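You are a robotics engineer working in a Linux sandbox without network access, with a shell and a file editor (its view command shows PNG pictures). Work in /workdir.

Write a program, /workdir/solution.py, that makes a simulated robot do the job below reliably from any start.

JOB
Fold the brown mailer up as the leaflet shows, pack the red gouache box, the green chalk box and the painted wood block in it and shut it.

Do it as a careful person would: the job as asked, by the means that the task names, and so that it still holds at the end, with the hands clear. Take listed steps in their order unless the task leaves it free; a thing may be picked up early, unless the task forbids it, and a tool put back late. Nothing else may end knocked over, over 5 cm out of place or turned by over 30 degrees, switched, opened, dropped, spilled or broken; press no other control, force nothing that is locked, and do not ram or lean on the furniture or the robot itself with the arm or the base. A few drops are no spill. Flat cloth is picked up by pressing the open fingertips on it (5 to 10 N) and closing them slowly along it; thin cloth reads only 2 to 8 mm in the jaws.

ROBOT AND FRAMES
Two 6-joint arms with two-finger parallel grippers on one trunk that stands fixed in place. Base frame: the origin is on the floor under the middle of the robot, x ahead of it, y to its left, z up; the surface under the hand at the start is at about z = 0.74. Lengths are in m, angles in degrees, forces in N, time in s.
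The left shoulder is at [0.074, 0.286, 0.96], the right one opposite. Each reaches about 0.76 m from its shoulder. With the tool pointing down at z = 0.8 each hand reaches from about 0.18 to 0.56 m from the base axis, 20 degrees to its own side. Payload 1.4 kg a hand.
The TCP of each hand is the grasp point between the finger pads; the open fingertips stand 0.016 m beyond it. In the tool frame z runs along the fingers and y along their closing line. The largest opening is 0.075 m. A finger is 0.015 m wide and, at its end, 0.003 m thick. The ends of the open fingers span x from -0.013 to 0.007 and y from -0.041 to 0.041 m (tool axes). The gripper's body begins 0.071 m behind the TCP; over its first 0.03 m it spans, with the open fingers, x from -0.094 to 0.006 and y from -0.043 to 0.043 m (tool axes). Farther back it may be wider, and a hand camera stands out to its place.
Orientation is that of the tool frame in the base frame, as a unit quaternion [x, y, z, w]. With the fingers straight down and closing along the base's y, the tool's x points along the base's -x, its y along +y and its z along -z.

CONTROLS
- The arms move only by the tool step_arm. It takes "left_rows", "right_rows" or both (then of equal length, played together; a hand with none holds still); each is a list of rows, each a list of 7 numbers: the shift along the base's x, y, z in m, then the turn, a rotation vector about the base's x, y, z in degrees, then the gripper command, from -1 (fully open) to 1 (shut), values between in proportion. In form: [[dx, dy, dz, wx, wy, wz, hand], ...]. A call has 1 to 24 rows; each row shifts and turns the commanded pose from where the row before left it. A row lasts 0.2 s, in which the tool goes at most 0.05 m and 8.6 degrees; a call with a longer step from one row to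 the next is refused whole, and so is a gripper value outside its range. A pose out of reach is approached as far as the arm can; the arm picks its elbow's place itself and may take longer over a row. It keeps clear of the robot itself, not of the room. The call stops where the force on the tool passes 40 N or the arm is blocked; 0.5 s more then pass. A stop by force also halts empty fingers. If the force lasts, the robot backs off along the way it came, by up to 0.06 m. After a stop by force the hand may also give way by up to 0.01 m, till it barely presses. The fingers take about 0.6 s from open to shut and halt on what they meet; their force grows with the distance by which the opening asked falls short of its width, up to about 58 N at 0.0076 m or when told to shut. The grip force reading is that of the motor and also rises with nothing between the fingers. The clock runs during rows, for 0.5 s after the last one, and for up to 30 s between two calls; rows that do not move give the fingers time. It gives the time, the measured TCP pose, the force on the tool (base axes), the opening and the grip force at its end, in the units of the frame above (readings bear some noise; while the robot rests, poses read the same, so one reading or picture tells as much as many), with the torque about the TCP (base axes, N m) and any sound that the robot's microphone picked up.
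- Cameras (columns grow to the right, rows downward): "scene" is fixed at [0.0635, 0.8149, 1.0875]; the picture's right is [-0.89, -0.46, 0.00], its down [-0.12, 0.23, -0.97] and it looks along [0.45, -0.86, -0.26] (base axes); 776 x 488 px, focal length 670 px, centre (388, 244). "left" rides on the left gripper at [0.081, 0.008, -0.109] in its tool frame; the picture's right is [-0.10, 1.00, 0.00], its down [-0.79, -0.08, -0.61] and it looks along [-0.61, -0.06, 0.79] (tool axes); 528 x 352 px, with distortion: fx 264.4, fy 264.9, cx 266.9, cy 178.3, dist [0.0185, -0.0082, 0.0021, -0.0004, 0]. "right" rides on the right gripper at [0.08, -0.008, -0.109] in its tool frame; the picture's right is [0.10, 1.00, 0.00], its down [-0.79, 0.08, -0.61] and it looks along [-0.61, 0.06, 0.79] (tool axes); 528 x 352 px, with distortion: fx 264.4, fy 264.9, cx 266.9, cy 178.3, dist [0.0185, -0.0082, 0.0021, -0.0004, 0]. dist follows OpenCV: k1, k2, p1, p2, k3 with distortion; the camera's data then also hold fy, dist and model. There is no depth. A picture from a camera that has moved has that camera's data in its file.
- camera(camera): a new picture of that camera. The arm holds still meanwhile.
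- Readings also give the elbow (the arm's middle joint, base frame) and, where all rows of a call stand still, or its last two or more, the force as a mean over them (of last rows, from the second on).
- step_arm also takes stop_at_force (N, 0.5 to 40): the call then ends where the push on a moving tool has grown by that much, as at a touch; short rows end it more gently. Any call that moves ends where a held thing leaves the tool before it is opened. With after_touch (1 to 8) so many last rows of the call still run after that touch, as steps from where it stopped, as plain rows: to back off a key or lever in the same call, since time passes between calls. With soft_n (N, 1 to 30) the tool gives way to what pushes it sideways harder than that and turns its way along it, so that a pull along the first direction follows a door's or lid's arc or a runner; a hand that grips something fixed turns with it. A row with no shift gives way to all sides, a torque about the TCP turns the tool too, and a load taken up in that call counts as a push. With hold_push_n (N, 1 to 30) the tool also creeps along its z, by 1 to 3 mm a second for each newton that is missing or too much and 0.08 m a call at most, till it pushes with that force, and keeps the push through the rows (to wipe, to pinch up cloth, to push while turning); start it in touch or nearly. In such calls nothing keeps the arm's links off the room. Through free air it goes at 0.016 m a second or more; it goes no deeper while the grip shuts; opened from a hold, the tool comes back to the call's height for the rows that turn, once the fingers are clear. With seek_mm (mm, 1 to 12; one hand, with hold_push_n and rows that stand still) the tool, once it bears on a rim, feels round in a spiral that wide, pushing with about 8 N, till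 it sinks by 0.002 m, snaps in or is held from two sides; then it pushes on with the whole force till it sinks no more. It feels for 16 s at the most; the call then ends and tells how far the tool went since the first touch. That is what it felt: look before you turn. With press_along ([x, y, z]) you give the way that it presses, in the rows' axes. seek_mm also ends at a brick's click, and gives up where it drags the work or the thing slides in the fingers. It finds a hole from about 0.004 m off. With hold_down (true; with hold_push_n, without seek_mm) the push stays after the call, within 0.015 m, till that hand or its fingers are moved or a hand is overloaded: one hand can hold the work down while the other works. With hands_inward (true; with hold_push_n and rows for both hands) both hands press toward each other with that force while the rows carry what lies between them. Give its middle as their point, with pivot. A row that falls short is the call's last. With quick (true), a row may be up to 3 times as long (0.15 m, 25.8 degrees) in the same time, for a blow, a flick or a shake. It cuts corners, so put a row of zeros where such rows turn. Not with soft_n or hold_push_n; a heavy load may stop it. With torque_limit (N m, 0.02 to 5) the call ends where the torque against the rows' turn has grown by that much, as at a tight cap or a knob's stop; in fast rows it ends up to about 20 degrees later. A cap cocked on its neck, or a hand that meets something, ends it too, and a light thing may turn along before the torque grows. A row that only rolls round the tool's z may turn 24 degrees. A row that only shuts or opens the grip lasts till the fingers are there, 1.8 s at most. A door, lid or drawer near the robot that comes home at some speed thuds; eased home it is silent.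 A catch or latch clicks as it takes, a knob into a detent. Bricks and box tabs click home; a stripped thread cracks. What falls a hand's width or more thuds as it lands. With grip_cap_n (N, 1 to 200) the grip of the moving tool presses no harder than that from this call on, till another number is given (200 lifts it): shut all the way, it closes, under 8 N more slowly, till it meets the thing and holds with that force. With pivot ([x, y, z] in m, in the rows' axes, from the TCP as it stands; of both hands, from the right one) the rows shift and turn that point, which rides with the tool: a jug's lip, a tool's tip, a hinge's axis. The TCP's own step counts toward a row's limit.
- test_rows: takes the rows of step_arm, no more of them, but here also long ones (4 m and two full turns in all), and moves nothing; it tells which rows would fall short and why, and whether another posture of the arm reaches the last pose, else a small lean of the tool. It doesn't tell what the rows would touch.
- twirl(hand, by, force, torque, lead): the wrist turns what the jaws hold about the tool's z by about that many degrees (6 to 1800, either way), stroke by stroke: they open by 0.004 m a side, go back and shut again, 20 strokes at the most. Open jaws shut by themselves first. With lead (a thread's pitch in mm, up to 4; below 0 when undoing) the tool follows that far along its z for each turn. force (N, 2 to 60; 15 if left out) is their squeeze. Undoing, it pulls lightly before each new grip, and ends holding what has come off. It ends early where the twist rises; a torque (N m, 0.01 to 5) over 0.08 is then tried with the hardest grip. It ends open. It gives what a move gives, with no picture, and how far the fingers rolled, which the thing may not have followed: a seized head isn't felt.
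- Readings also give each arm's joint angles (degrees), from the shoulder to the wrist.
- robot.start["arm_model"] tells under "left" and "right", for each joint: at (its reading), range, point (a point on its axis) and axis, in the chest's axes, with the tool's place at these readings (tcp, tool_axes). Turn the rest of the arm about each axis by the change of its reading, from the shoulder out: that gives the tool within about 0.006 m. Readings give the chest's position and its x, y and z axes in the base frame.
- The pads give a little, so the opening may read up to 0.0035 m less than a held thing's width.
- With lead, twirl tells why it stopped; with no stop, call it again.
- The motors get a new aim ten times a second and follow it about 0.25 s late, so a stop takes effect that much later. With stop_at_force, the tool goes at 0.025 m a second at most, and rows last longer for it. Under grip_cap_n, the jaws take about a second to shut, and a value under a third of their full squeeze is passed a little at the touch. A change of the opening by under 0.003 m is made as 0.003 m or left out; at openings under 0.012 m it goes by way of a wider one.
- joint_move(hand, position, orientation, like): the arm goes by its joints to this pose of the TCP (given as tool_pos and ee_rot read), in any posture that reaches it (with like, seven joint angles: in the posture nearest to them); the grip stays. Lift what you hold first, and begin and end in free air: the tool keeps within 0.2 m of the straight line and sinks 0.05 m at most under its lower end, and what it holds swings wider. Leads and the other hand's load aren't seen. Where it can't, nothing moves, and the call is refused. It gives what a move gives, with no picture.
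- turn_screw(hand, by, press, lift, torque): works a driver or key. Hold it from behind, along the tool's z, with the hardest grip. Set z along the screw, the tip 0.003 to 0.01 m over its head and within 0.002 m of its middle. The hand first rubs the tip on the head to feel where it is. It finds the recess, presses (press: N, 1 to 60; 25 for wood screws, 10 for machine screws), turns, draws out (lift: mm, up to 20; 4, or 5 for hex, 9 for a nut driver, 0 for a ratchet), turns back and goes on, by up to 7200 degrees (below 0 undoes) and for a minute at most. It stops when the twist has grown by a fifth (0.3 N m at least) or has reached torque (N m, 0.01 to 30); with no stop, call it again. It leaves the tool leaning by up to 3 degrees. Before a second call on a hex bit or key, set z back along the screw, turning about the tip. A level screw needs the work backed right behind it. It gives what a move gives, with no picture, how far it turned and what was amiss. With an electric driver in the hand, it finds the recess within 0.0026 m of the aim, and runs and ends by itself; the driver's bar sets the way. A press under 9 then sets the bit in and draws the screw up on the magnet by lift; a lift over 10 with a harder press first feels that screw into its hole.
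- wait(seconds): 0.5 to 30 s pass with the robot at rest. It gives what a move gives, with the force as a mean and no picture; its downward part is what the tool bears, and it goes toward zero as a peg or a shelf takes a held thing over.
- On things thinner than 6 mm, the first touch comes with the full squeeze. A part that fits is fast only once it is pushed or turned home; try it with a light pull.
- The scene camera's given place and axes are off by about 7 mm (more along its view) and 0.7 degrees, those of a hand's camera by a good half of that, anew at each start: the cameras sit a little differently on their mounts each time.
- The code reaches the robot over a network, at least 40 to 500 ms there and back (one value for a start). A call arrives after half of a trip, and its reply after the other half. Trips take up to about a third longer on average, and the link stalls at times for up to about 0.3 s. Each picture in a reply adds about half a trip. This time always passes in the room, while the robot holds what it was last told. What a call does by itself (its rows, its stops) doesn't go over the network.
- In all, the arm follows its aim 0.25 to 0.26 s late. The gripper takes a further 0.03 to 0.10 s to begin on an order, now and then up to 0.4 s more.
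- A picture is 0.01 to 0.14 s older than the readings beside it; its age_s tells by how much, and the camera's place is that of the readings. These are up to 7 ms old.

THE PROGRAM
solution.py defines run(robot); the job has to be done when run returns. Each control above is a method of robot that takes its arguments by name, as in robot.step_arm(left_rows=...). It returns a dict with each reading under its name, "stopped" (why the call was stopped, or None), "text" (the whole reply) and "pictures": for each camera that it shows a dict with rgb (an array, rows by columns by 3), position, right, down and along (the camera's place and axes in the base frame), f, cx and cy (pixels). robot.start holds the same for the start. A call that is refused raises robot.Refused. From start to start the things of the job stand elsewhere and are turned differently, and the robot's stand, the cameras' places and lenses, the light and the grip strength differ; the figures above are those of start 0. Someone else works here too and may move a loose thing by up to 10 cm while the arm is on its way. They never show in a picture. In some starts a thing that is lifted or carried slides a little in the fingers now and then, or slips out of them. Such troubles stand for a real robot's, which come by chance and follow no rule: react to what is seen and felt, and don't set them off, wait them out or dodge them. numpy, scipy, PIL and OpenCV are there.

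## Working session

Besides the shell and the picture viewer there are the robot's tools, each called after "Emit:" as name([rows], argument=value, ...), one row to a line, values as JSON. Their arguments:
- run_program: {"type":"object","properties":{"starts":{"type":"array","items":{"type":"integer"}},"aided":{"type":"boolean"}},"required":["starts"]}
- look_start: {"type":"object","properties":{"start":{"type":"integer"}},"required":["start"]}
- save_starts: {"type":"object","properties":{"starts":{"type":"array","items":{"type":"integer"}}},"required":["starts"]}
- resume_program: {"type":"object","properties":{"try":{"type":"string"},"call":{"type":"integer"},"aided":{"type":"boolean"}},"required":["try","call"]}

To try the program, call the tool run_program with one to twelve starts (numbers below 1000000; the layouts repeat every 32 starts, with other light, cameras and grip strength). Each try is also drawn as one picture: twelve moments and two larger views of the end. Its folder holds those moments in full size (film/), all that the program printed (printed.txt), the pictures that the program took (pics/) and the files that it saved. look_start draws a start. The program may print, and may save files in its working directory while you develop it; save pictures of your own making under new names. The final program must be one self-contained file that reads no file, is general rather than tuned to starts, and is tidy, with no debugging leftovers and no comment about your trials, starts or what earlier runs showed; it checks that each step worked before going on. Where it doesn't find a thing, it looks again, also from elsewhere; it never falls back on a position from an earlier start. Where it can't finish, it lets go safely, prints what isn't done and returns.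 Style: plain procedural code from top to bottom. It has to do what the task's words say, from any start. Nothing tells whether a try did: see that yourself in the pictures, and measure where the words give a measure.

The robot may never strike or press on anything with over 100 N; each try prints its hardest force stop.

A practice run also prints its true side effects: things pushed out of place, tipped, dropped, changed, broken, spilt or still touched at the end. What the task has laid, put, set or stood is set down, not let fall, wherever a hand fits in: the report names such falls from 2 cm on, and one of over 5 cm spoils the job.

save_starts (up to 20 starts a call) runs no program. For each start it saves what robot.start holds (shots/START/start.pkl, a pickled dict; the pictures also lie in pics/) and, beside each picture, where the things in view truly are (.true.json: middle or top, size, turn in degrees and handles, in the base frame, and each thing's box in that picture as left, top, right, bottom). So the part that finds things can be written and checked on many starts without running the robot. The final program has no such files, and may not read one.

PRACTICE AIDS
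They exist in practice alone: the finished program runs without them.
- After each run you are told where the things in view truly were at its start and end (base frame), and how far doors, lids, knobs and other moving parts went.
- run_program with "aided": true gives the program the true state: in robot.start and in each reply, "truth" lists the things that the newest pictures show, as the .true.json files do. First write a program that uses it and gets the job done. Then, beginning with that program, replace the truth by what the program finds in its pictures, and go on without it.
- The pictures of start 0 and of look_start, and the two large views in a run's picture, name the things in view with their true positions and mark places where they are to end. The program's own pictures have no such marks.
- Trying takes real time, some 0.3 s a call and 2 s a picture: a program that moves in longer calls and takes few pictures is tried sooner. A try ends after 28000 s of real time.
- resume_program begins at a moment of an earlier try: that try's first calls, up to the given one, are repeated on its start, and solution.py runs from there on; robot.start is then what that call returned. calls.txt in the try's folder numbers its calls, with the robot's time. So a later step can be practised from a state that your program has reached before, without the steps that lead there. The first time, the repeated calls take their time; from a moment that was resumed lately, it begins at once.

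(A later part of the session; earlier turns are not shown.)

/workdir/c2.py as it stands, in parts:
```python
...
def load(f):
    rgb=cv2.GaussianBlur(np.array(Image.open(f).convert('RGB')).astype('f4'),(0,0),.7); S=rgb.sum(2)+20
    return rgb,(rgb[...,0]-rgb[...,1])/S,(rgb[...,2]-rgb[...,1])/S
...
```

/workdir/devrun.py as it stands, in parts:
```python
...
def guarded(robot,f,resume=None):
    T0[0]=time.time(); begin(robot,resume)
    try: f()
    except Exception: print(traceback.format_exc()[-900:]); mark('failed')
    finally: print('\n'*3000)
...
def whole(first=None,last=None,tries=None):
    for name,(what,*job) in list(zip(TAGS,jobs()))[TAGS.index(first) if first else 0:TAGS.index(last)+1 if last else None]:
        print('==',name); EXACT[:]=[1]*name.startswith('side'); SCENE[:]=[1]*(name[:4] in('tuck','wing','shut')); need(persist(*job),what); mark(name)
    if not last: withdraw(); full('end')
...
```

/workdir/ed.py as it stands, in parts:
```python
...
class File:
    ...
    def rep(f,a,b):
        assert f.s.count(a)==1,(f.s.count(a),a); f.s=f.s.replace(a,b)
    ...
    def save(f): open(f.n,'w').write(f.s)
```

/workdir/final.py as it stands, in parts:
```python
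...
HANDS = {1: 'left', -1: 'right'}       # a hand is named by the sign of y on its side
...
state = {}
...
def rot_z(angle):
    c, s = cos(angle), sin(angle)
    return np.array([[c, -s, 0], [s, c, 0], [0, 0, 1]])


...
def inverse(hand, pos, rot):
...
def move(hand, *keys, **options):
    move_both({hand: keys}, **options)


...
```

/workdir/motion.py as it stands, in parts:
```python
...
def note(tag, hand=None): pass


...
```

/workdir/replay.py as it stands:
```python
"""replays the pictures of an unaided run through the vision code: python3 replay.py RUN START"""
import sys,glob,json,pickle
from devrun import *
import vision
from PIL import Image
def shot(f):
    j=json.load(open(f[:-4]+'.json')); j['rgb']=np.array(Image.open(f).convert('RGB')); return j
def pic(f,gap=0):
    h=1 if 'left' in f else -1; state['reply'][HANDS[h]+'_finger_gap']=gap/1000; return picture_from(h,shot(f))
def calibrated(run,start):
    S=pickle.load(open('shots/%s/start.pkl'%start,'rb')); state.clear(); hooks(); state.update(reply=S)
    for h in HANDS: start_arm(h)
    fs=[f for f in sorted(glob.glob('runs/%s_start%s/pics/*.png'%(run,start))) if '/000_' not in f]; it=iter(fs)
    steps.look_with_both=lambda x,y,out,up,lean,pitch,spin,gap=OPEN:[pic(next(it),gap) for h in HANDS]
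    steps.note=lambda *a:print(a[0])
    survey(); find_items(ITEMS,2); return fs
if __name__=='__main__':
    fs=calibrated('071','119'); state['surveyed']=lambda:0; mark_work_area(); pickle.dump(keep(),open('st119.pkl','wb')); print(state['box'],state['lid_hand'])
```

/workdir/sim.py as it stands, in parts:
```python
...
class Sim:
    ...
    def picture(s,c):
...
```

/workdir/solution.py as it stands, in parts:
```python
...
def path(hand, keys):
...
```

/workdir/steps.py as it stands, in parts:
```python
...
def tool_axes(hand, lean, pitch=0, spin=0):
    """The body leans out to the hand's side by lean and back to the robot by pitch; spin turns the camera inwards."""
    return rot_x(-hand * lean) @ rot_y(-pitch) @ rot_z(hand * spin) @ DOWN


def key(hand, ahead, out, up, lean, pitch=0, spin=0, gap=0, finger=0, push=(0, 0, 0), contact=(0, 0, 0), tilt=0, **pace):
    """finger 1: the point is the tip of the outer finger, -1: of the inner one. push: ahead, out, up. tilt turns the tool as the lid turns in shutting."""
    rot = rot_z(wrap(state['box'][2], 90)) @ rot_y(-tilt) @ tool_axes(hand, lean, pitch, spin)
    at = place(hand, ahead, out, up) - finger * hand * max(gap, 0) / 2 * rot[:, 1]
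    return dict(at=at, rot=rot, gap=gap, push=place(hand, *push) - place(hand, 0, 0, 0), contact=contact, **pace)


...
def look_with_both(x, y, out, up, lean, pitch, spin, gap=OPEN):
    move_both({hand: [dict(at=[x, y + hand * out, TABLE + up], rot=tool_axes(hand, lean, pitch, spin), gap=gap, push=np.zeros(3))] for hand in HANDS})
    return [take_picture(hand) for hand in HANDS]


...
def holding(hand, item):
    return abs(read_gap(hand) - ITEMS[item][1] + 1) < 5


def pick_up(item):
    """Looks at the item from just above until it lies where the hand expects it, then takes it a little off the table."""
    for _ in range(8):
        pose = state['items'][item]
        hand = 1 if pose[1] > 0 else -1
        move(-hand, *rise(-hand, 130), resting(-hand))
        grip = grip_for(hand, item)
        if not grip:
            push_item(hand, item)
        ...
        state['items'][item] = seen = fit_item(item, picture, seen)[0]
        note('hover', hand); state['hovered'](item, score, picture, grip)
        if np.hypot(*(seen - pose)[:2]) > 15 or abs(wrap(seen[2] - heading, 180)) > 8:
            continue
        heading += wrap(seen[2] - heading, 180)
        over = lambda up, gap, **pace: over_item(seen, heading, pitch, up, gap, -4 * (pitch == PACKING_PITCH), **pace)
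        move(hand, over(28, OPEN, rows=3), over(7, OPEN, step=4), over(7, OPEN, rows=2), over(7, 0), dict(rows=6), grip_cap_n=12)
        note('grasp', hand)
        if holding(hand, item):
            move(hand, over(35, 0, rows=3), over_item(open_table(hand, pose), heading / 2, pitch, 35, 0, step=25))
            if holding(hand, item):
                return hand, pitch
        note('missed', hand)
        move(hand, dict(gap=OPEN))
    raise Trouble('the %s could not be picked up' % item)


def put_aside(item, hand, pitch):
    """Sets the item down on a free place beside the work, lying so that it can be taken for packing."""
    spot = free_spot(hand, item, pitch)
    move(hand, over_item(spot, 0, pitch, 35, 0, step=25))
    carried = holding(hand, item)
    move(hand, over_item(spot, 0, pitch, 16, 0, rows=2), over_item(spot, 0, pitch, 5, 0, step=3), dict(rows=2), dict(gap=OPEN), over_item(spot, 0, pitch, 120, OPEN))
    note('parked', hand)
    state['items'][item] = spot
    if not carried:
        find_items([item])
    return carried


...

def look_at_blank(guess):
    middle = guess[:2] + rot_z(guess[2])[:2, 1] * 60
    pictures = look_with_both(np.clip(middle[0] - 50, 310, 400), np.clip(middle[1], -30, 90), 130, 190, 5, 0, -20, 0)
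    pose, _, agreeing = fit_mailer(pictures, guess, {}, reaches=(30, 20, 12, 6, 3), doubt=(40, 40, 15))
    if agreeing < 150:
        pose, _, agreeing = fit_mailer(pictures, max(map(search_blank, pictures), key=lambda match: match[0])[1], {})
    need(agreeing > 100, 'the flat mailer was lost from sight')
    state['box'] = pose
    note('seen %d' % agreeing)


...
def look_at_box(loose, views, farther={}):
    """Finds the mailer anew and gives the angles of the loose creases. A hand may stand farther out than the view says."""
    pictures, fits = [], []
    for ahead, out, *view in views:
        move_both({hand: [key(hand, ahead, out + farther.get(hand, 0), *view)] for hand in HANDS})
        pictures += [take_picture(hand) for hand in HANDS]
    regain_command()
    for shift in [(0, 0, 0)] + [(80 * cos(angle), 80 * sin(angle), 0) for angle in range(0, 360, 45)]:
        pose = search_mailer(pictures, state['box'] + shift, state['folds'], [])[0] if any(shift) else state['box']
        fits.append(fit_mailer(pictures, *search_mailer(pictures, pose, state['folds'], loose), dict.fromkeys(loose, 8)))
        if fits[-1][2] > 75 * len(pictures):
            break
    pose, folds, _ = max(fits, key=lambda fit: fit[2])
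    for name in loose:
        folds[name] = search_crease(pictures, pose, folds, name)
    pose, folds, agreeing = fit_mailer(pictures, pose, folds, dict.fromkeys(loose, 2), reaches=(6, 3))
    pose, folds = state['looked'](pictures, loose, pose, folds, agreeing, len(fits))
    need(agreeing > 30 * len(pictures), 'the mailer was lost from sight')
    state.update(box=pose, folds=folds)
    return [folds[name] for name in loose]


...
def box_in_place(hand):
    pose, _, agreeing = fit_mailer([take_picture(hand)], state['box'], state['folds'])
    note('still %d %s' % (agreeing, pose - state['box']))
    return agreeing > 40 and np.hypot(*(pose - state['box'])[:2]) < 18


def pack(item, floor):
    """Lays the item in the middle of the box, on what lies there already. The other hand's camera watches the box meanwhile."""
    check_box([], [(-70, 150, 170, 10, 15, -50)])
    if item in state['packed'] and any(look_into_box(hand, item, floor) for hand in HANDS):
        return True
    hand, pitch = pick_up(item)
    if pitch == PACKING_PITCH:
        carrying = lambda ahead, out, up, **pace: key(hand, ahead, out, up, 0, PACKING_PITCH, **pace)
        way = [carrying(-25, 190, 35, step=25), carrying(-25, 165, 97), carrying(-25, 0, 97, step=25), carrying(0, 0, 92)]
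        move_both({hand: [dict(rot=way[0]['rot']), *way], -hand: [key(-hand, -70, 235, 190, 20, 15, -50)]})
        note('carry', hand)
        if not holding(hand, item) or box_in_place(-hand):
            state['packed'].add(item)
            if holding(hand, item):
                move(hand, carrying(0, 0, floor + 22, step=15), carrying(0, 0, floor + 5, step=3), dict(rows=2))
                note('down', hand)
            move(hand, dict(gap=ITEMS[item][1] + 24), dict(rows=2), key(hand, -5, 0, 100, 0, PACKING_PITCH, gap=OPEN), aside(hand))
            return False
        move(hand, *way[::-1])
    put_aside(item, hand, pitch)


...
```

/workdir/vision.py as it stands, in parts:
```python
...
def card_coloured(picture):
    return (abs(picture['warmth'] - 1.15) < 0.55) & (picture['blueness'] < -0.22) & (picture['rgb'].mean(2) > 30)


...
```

View /workdir/v/s.png

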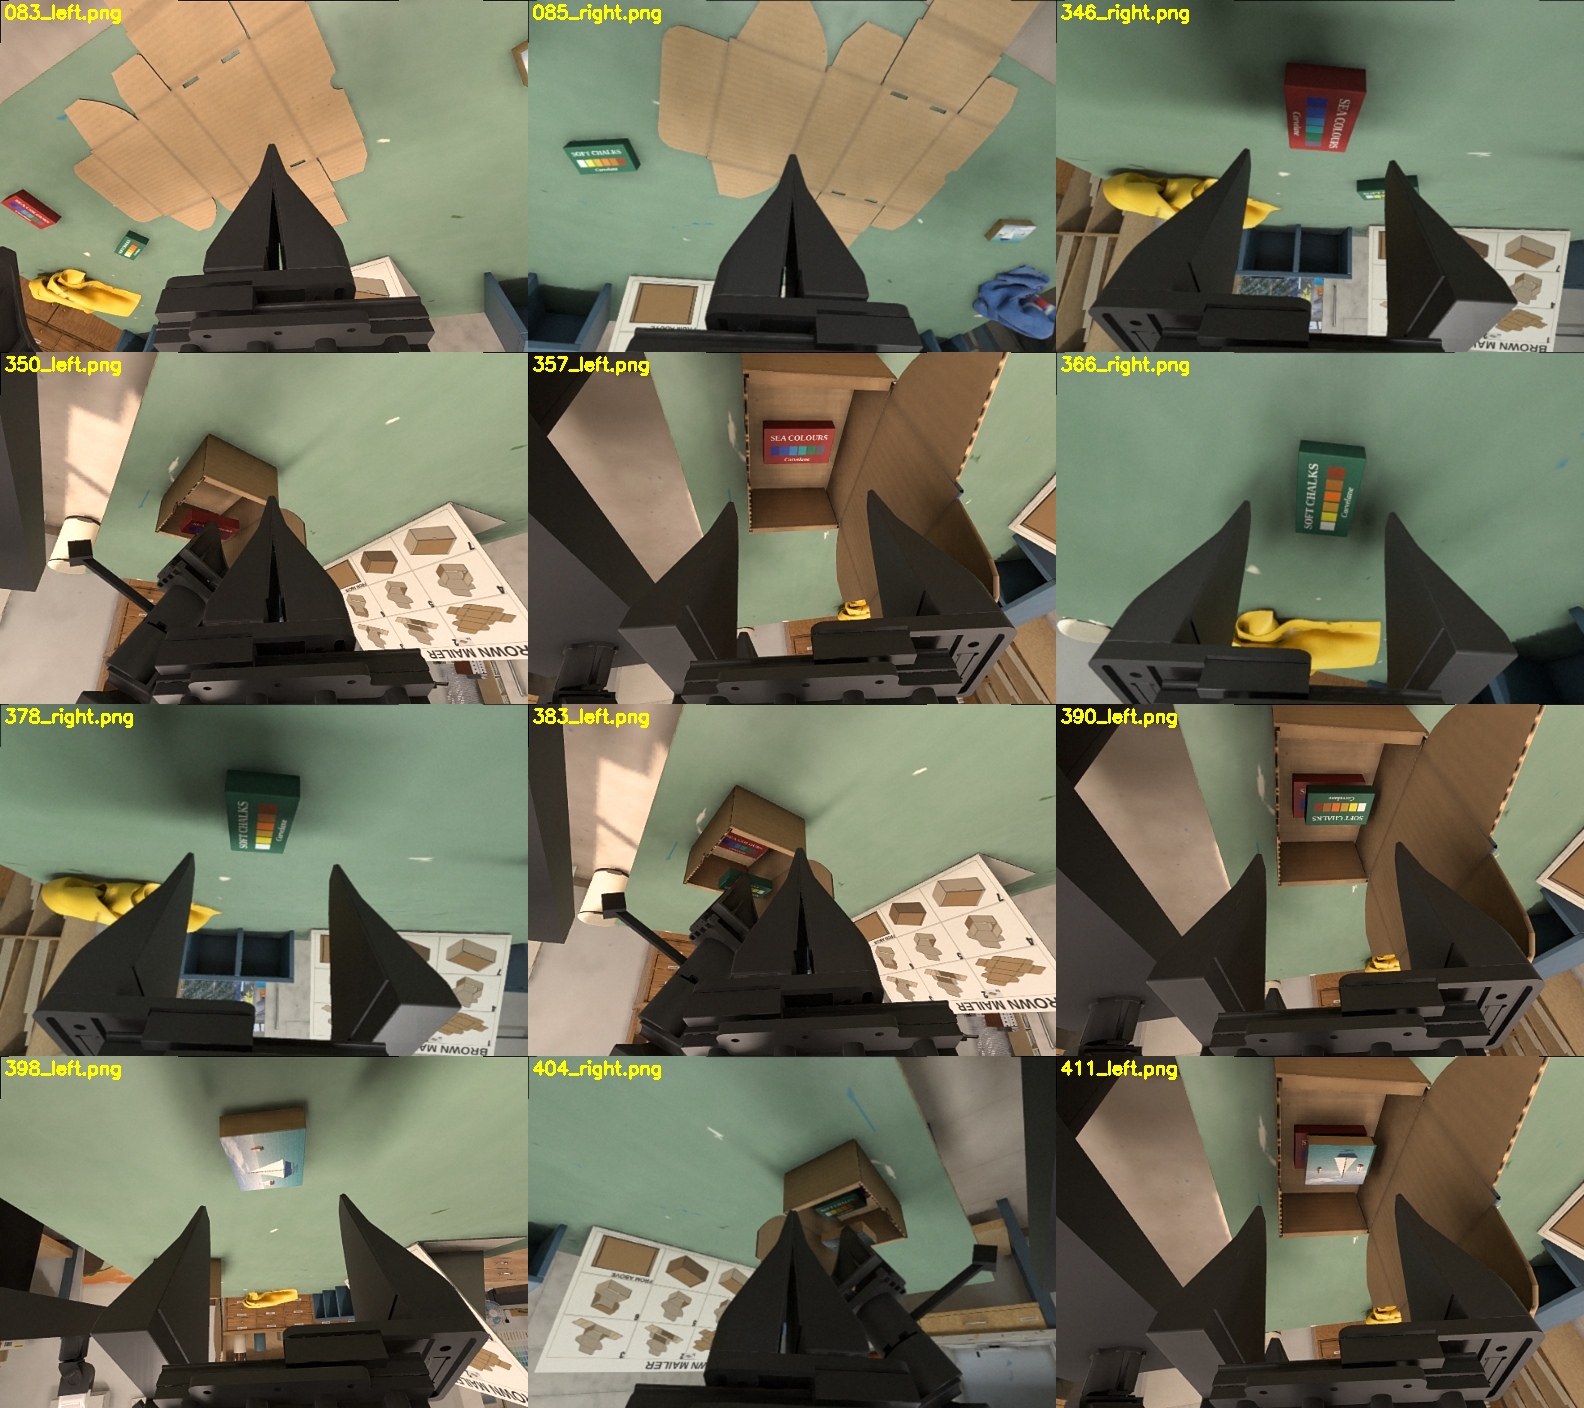

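```bash
cd /workdir && grep -l "held thing left" runs/06[2356]_start*/printed.txt | while read f; do echo $f $(awk '/^==/{s=$2} /held thing left/{printf "%s ", s}' $f); done; for d in runs/07[01]_start*; do echo $d $(awk '{print $4}' $d/calls.txt | sort | uniq -c | tr -s ' \n' ' '); done; ./seg 065 73 pai | cut -c1-170 | sed -n 40,80p
```

```text
runs/062_start12/printed.txt side+1 side-1
runs/062_start13/printed.txt side+1 side-1 red
runs/062_start14/printed.txt side+1
runs/062_start17/printed.txt side+1 side-1 shut
runs/062_start18/printed.txt side+1
runs/062_start21/printed.txt side+1 side-1
runs/062_start22/printed.txt side+1
runs/062_start24/printed.txt side+1
runs/063_start58/printed.txt side-1
runs/063_start59/printed.txt side+1 side+1
runs/063_start61/printed.txt side+1 shut shut
runs/063_start62/printed.txt side+1 side-1
runs/063_start63/printed.txt side+1 side-1
runs/063_start64/printed.txt side+1 side-1 shut
runs/063_start65/printed.txt side+1 side-1 shut shut shut
runs/063_start66/printed.txt shut
runs/063_start67/printed.txt side+1 shut
runs/063_start68/printed.txt side-1
runs/065_start57/printed.txt side+1
runs/065_start69/printed.txt cleared side+1 side-1
runs/065_start70/printed.txt side+1
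runs/065_start72/printed.txt shut
runs/065_start73/printed.txt side+1 side-1 pai pai shut
runs/065_start74/printed.txt shut
runs/065_start75/printed.txt side+1 side+1 side-1 shut
runs/065_start76/printed.txt side+1 shut
runs/065_start78/printed.txt side-1
runs/065_start79/printed.txt side+1 side-1
runs/066_start71/printed.txt side+1
runs/066_start80/printed.txt side+1 side-1
runs/066_start81/printed.txt side+1 side-1 shut
runs/066_start82/printed.txt side+1 side-1
runs/066_start83/printed.txt side+1 side-1
runs/066_start84/printed.txt side+1 side-1 shut
runs/066_start85/printed.txt side+1 side-1
runs/066_start86/printed.txt side+1 shut shut
runs/066_start87/printed.txt side+1
runs/066_start88/printed.txt side+1 side-1
runs/066_start89/printed.txt red shut
runs/066_start90/printed.txt cleared side-1
runs/070_start100 137 camera 4 joint_move 334 step_arm 7 test_rows 8 wait
runs/070_start101 130 camera 6 joint_move 301 step_arm 7 test_rows 8 wait
runs/070_start102 134 camera 4 joint_move 292 step_arm 9 test_rows 8 wait
runs/070_start103 129 camera 4 joint_move 292 step_arm 7 test_rows 8 wait
runs/070_start104 131 camera 6 joint_move 298 step_arm 7 test_rows 8 wait
runs/070_start105 127 camera 6 joint_move 286 step_arm 6 test_rows 8 wait
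runs/070_start106 142 camera 4 joint_move 319 step_arm 12 test_rows 8 wait
runs/070_start107 138 camera 2 joint_move 328 step_arm 5 test_rows 8 wait
runs/070_start108 137 camera 4 joint_move 307 step_arm 3 test_rows 8 wait
runs/070_start109 131 camera 2 joint_move 303 step_arm 7 test_rows 8 wait
runs/070_start110 133 camera 2 joint_move 316 step_arm 7 test_rows 8 wait
runs/070_start111 131 camera 6 joint_move 287 step_arm 3 test_rows 8 wait
runs/071_start112 128 camera 4 joint_move 296 step_arm 9 test_rows 8 wait
runs/071_start113 132 camera 6 joint_move 301 step_arm 8 test_rows 8 wait
runs/071_start114 133 camera 2 joint_move 299 step_arm 7 test_rows 8 wait
runs/071_start115 133 camera 2 joint_move 300 step_arm 6 test_rows 8 wait
runs/071_start116 124 camera 6 joint_move 282 step_arm 5 test_rows 8 wait
runs/071_start117 133 camera 6 joint_move 296 step_arm 9 test_rows 8 wait
runs/071_start118 148 camera 2 joint_move 351 step_arm 8 test_rows 8 wait
runs/071_start119 64 camera 177 step_arm 3 test_rows 12 wait
runs/071_start120 131 camera 2 joint_move 297 step_arm 7 test_rows 8 wait
runs/071_start121 131 camera 290 step_arm 7 test_rows 8 wait
397 888 grasp  l e(-2,1,0) w1 F(-1,1,3) g50
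399 894 carry  l e(-3,1,-4) w0 F(-2,4,0) g50
400 896 down   l e(-2,-1,5) w1 F(-1,-1,4) g50
403 903 inbox  l e(-1,-3,-2) w1 F(0,0,-1) g74
         paint score 1.07 err [ 2.2 -1.9 -2. ] from box [ 5. -2. -1.] [(44, 0)]
MARK pai call 404 real 1195
```

```bash
cd /workdir && for x in "062 13 red" "065 69 cleared" "066 89 red" "066 90 cleared"; do echo "#### $x"; ./seg $x | cut -c1-150 | grep -B3 -A9 "held thing" | grep -v regain; done; cat ed.py; cat build.py; cat head.txt
```

```text
#### 062 13 red
307 703 hover  r e(-6,-1,-4) w1 F(2,-1,-1) g75
         red g score 0.86 at [ 398.3 -369.1    0.3] err [-6.7 -2.1  0.3] grip [-1.   0.3 33. ]
308 710 grasp  r e(-3,-2,-2) w1 F(-1,1,4) g45
309 712 STOP stopped in row 4 (right hand): the held thing left the tool; the comma
314 720 hover  r e(-3,-1,-3) w1 F(3,1,0) g75
         red g score 0.85 at [ 400.  -369.9    4.1] err [-6.  -1.9  0.1] grip [-1.   4.1 33. ]
315 727 grasp  r e(-3,-1,-2) w1 F(-1,0,4) g45
317 733 carry  r e(-1,1,-4) w0 F(-2,3,-1) g45
318 736 down   r e(-3,3,3) w1 F(-2,1,7) g45
321 742 inbox  r e(0,0,-4) w1 F(-1,0,-2) g73
         red g score 0.99 err [-0.7 -1.2  2. ] from box [ 6. -4.  1.] [(12, 0)]
MARK red call 322 real 1014
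#### 065 69 cleared
 43  57 hover  r e(-1,-2,-2) w0 F(0,0,1) g75
         red g score 0.84 at [ 364.1 -305.7   40.2] err [-10.9  -6.7   1.2] grip [38.8 33. ]
 44  64 grasp  r e(-2,-2,-1) w1 F(0,0,4) g45
 47  68 STOP stopped in row 3 (right hand): the held thing left the tool; the comma
 49  74 parked r e(5,7,4) w3 F(1,-1,-1) g75
 62  91 hover  r e(-5,-2,-3) w1 F(1,0,-1) g75
         red g score 0.86 at [ 401.3 -324.5    8.7] err [-9.7 -3.5 -0.3] grip [ 8.6 33. ]
 63  98 grasp  r e(-2,-1,-2) w1 F(-1,0,4) g45
 67 104 parked r e(8,1,3) w2 F(0,-1,-1) g75
MARK cleared call 67 real 125
#### 066 89 red
311 680 hover  r e(-1,-2,-6) w1 F(3,-1,0) g75
         red g score 0.85 at [ 401.7 -371.3   -0.1] err [-12.3  -2.3   0.9] grip [ 0. 33.]
312 687 grasp  r e(1,-2,-3) w1 F(-1,0,3) g45
313 688 STOP stopped in row 4 (right hand): the held thing left the tool; the comma
314 690 missed r e(-1,0,-3) w0 F(1,1,-1) g11
319 696 hover  r e(-4,-2,-5) w1 F(3,0,-1) g75
         red g score 0.86 at [ 392.6 -372.5    1.7] err [-18.4  -2.5   0.7] grip [-0.1 33. ]
320 703 grasp  r e(-1,-1,-1) w1 F(0,0,4) g45
322 709 carry  r e(-1,3,-5) w1 F(-1,2,-1) g45
323 709 still 217 [0.9 2.1 0.3]
324 712 down   r e(-2,2,7) w1 F(-2,2,8) g45
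#### 066 90 cleared
 40  47 hover  l e(-2,1,-1) w1 F(-3,1,0) g75
         paint score 0.91 at [450.1 295.6  76.8] err [ 2.1  1.6 -0.2] grip [76.4 33. ]
 41  54 grasp  l e(0,2,-3) w1 F(-1,0,5) g50
 44  58 STOP stopped in row 6 (left hand): the held thing left the tool; the comman
 46  64 parked l e(7,-4,3) w3 F(0,0,-1) g75
MARK cleared call 55 real 82
import re
class File:
    def __init__(f,n): f.n=n; f.s=open(n).read()
    def rep(f,a,b):
        assert f.s.count(a)==1,(f.s.count(a),a); f.s=f.s.replace(a,b)
    def fn(f,name,new):
        m=re.search(r'^def %s\(.*?(?=^def |\Z)'%name,f.s,re.S|re.M); f.s=(f.s[:m.start()]+(new.strip('\n')+'\n\n\n' if new else '')+f.s[m.end():]).rstrip('\n')+'\n'
    def save(f): open(f.n,'w').write(f.s)
"""motion.py + vision.py + steps.py -> final.py (no dev hooks)"""
import re,ast
parts=[open(n+'.py').read() for n in('motion','vision','steps')]
s='\n\n'.join(parts)
s=re.sub(r'^(import|from) .*\n','',s,flags=re.M)
s=s.replace("def note(tag, hand=None): pass\n\n\n","")
s=re.sub(r"^ *(note\(|state\['(surveyed|margin|found)'\]|pose, folds = state\['looked'\]).*\n",'',s,flags=re.M)
head=open('head.txt').read()
s=head+'\n'+s.lstrip('\n')
s=re.sub(r'\n{4,}','\n\n\n',s); s=re.sub(r'\n\n\n([A-Z_]+ = )',r'\n\n\n\1',s)
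ast.parse(s); assert not re.search(r"note\(|hovered|boxed|looked'|open\(",s)
open('final.py','w').write(s); print(len(s.split('\n')),'lines, longest',max(map(len,s.split('\n'))))
"""Folds the mailer as its leaflet shows, packs the three items in it and shuts it.

Lengths are in mm, angles in degrees and forces in N. The file has three parts: moving the soft arms,
finding the mailer and the items in the hand cameras' pictures, and the steps of the job.
"""
import itertools
import re

import cv2
import numpy as np
from scipy.ndimage import map_coordinates
from scipy.optimize import least_squares
from scipy.spatial.transform import Rotation
```

```bash
cd /workdir && for f in runs/06[356]_start*/printed.txt; do awk -v f=$f '/^==/{s=$2} /STOP/ && !/held thing/{print substr(f,6,11), s, prev, "->", substr($0,1,95)} {prev=$3}' $f; done; grep -h "Trying again" runs/06[356]_start*/printed.txt runs/07*/printed.txt | sort | uniq -c
```

```text
063_start57  far ->  52  94 STOP chest axes: [[1.0, 0.0, 0.0], [0.0, 1.0, 0.0], [0.0, 0.0, 1.0]]
063_start58 back  ->  84 140 STOP stopped in row 19 (right hand): the arm was blocked; the commanded pos box(-4,0,0)
063_start58 side-1 STOP -> 260 580 STOP stopped in row 6 (left hand): the force on the tool passed its limit a rI=109 rt=7
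063_start62 side+1 crest -> 217 514 STOP stopped in row 3 (left hand): the force on the tool passed its limit a
063_start62 side+1 STOP -> 218 516 STOP stopped in row 7 (left hand): the force on the tool passed its limit a lt=66
063_start62 side+1 crest -> 244 571 STOP stopped in row 1 (left hand): the force on the tool passed its limit a lI=107 box(
063_start62 side+1 crest -> 246 575 STOP stopped in row 5 (left hand): the force on the tool passed its limit a lI=111
063_start62 side+1 crest -> 249 580 STOP stopped in row 2 (left hand): the force on the tool passed its limit a lI=105 lt=7
063_start65 side+1 crest -> 249 560 STOP stopped in row 2 (left hand): the force on the tool passed its limit a
063_start65 side+1 crest -> 251 564 STOP stopped in row 5 (left hand): the force on the tool passed its limit a lI=111 lt=6
063_start65 side+1 crest -> 254 569 STOP stopped in row 2 (left hand): the force on the tool passed its limit a lI=117 lt=6
063_start65 side+1 STOP -> 255 571 STOP stopped in row 6 (left hand): the force on the tool passed its limit a lI=100 rbe=
063_start65 side+1 crest -> 281 623 STOP stopped in row 2 (left hand): the force on the tool passed its limit a
063_start65 side+1 crest -> 283 627 STOP stopped in row 5 (left hand): the force on the tool passed its limit a lI=111 lt=6
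063_start65 side+1 crest -> 286 632 STOP stopped in row 2 (left hand): the force on the tool passed its limit a lI=107 lt=7
065_start71 side-1 rolled -> 312 683 STOP stopped in row 6 (left hand): the force on the tool passed its limit a rI=122 rO=9
065_start71 side-1 crest -> 319 698 STOP stopped in row 3 (left hand): the force on the tool passed its limit a box(12,12,6
065_start73 side+1 crest -> 228 518 STOP stopped in row 2 (left hand): the force on the tool passed its limit a
065_start74 gre lost -> 339 722 STOP stopped in row 20 (right hand): the arm was blocked; the commanded pos margin-8
065_start76 side+1 rolled -> 269 583 STOP stopped in row 6 (left hand): the arm was blocked; the commanded pose  rfe=99 lt=4
065_start76 side+1 STOP -> 270 584 STOP stopped in row 4 (left hand): the arm was blocked; the commanded pose  lt=45 lbe=8
065_start79 ears-1 sweep -> 177 402 STOP stopped in row 11 (left hand): the force on the tool passed its limit  rfe=172 lfe
066_start81 side+1 crest -> 252 555 STOP stopped in row 2 (left hand): the force on the tool passed its limit a
066_start82 red down -> 323 723 STOP out of reach
066_start84 back  -> 100 168 STOP stopped in row 19 (right hand): the arm was blocked; the commanded pos
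066_start84 back STOP -> 101 170 STOP stopped in row 4 (right hand): the arm was blocked; the commanded pose
066_start86 side-1 crest -> 366 773 STOP stopped in row 3 (left hand): the force on the tool passed its limit a rI=104 rt=7
066_start90 side+1 press -> 213 445 STOP stopped in row 8 (right hand): the force on the tool passed its limit  box(-1,-4,0
      1 Trying again: a move was cut short: out of reach
      1 Trying again: a move was cut short: stopped in row 4 (left hand): the arm was blocked; the commanded pose is now the measured one
      1 Trying again: a move was cut short: stopped in row 4 (right hand): the arm was blocked; the commanded pose is now the measured one
      1 Trying again: a move was cut short: stopped in row 6 (left hand): the force on the tool passed its limit at 42 N (the readings are from after the stop); the commanded pose is now the measured one
      1 Trying again: a move was cut short: stopped in row 7 (left hand): the force on the tool passed its limit at 46 N (the readings are from after the stop); the commanded pose is now the measured one
     10 Trying again: the fingers missed the lid
```

```bash
cd /workdir && cp vision.py vision_070.py && cat > p.py <<'E'
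from ed import File
f=File('vision.py')
f.rep("(picture['blueness'] < -0.22)","(picture['blueness'] < -0.08)")
f.save()
f=File('steps.py')
f.rep('''def pick_up(item):''','''def slipped(hand, item):
    if not holding(hand, item):
        print('The %s slipped out of the fingers' % item)
    return not holding(hand, item)


def pick_up(item):''')
f.rep('''            if holding(hand, item):
                return hand, pitch''','''            if not slipped(hand, item):
                return hand, pitch''')
f.rep('''    carried = holding(hand, item)
''','''    carried = not slipped(hand, item)
''')
f.rep('''        if not holding(hand, item) or box_in_place(-hand):
            state['packed'].add(item)
            if holding(hand, item):
                move(hand, carrying(0, 0, floor + 22, step=15), carrying(0, 0, floor + 5, step=3), dict(rows=2))
                note('down', hand)
''','''        if slipped(hand, item) or box_in_place(-hand):
            state['packed'].add(item)
            if holding(hand, item):
                move(hand, carrying(0, 0, floor + 22, step=15), carrying(0, 0, floor + 5, step=3), dict(rows=2))
                note('down', hand)
                slipped(hand, item)
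''')
f.rep('''def look_at_blank(guess):
    middle = guess[:2] + rot_z(guess[2])[:2, 1] * 60
    pictures = look_with_both(np.clip(middle[0] - 50, 310, 400), np.clip(middle[1], -30, 90), 130, 190, 5, 0, -20, 0)
''','''def standing_back():
    """A step that keeps failing looks from other places, farther out."""
    return 35 * (state['attempt'] // 3 % 3)


def look_at_blank(guess):
    middle = guess[:2] + rot_z(guess[2])[:2, 1] * 60
    pictures = look_with_both(np.clip(middle[0] - 50, 310, 400), np.clip(middle[1], -30, 90), 130 + standing_back(), 190, 5, 0, -20, 0)
''')
f.rep("out + farther.get(hand, 0), *view)","out + farther.get(hand, 0) + standing_back(), *view)")
f.save()
E
python3 p.py && cat > c8.py <<'E'
from replay import *
state.update(pickle.load(open('st119.pkl','rb')))
for box,views,far in [((400,90,180),[(-70,190,190,15,15,-50)],{-1:100}),((355,90,180),[(-70,190,190,15,15,-50)],{-1:100}),((355,-50,0),[(-70,190,190,15,15,-50)],{1:100}),((386,0,-90),[(-15,150,175,3,0,-85,75),(-70,150,170,10,15,-50),(-10,230,210,15,0,-85,75),(-70,230,210,15,15,-50,75)],{})]:
    state['box']=np.array(box,float)
    for a,o,*v in views:
        print(box,(a,o,*v),[[round(inverse(h,k['at']-16*k['rot'][:,2],k['rot'])[1]) for b in(0,35,70) for k in[key(h,a,o+far.get(h,0)+b,*v)]] for h in HANDS])
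for x in(310,400):
  for y in(-30,90): print(x,y,[[round(inverse(h,np.array([x,y+h*(130+b),930])-16*R[:,2],R)[1]) for b in(0,35,70) for R in[tool_axes(h,5,0,-20)]] for h in HANDS])
E
python3 c8.py
```

```text
(400, 90, 180) (-70, 190, 190, 15, 15, -50) [[35, 33, 31], [39, 38, 36]]
(355, 90, 180) (-70, 190, 190, 15, 15, -50) [[33, 30, 28], [38, 36, 33]]
(355, -50, 0) (-70, 190, 190, 15, 15, -50) [[35, 33, 31], [35, 33, 31]]
(386, 0, -90) (-15, 150, 175, 3, 0, -85, 75) [[21, 22, 22], [21, 22, 22]]
(386, 0, -90) (-70, 150, 170, 10, 15, -50) [[43, 42, 42], [43, 42, 42]]
(386, 0, -90) (-10, 230, 210, 15, 0, -85, 75) [[17, 15, 13], [17, 15, 13]]
(386, 0, -90) (-70, 230, 210, 15, 15, -50, 75) [[33, 31, 29], [33, 31, 29]]
310 -30 [[20, 21, 21], [21, 21, 21]]
310 90 [[21, 21, 20], [18, 19, 21]]
400 -30 [[11, 13, 14], [14, 15, 15]]
400 90 [[15, 15, 15], [5, 9, 12]]
```

```bash
cd /workdir && cat > far.py <<'E'
import sys; sys.path.insert(0,'/workdir')
from devrun import *
N=[0]
def back():
    N[0]+=1; return (35,70,70)[N[0]%3]
steps.standing_back=back
def run(robot): guarded(robot,lambda:whole())
E
cp far.py solution.py; cat drys; time ./drys 3 6 2>&1 | tail -30
```

```text
#!/bin/bash
# drys N N N ...  (two at a time)
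printf '%s\n' "$@" | xargs -P2 -I{} sh -c 'python3 dry.py {} > /tmp/d{}.txt 2>&1'
for n in "$@"; do echo "--- $n: $(grep MARK /tmp/d$n.txt | tail -1)"; grep -E "Trying|Trouble|WRONG|Error|STOP|centred|platform|leaflet| end " /tmp/d$n.txt | cut -c1-150; done
--- 3: MARK shut call 403 real 219
236 473 centred r e(0,2,1) w0 F(0,0,0) g15 F=85 box(5,0,0)  {rf1|F 7 rf-1|F 9} <>
         agree 736/1 tuck 0/27 err[-1.8  0.7 -0.3]  WRONG tuck
         agree 786/1 wing-1 84/104 err[-1.2  2.1  0.1]  WRONG wing-1
         agree 700/1 wing+1 122/104 err[-0.4  1.   0.5]  WRONG wing+1
412 798 end    F=84 B=91 Lid=90 T=89 rbe=90 rfe=90 rO=90 rt=90 rI=90 rW=104 lbe=90 lfe=91 lO=90 lt=90 lI=90 lW=104 box(2,-1,0)  {} <>
--- 6: MARK shut call 483 real 272
254 501 centred r e(0,2,0) w0 F(0,0,0) g15 F=84 box(6,3,0)  {rf1|F 9 rf-1|F 9} <>
287 566 centred r e(0,2,0) w0 F(0,0,0) g15 F=85 box(7,3,0)  {rf1|F 8 rf-1|F 9} <>
441 862 centred l e(1,1,1) w0 F(0,0,0) g15 F=85 B=85 box(3,2,0)  {lf1|F 8 lf-1|F 10} <>
         agree 706/1 wing-1 120/104 err[-0.7 -2.4 -0.6]  WRONG wing-1
         agree 680/1 wing+1 121/104 err[-0.4 -3.1 -0.9]  WRONG wing+1
         agree 1038/1 lid 85/90 tuck 120/89 err[-0.2 -2.  -0.5]  WRONG tuck
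492 946 end    F=85 B=91 Lid=90 T=89 rbe=90 rfe=90 rO=90 rt=90 rI=90 rW=104 lbe=90 lfe=90 lO=90 lt=90 lI=90 lW=104 box(0,2,0)  {} <>
real	4m35.831s
user	8m17.218s
sys	0m0.400s
```

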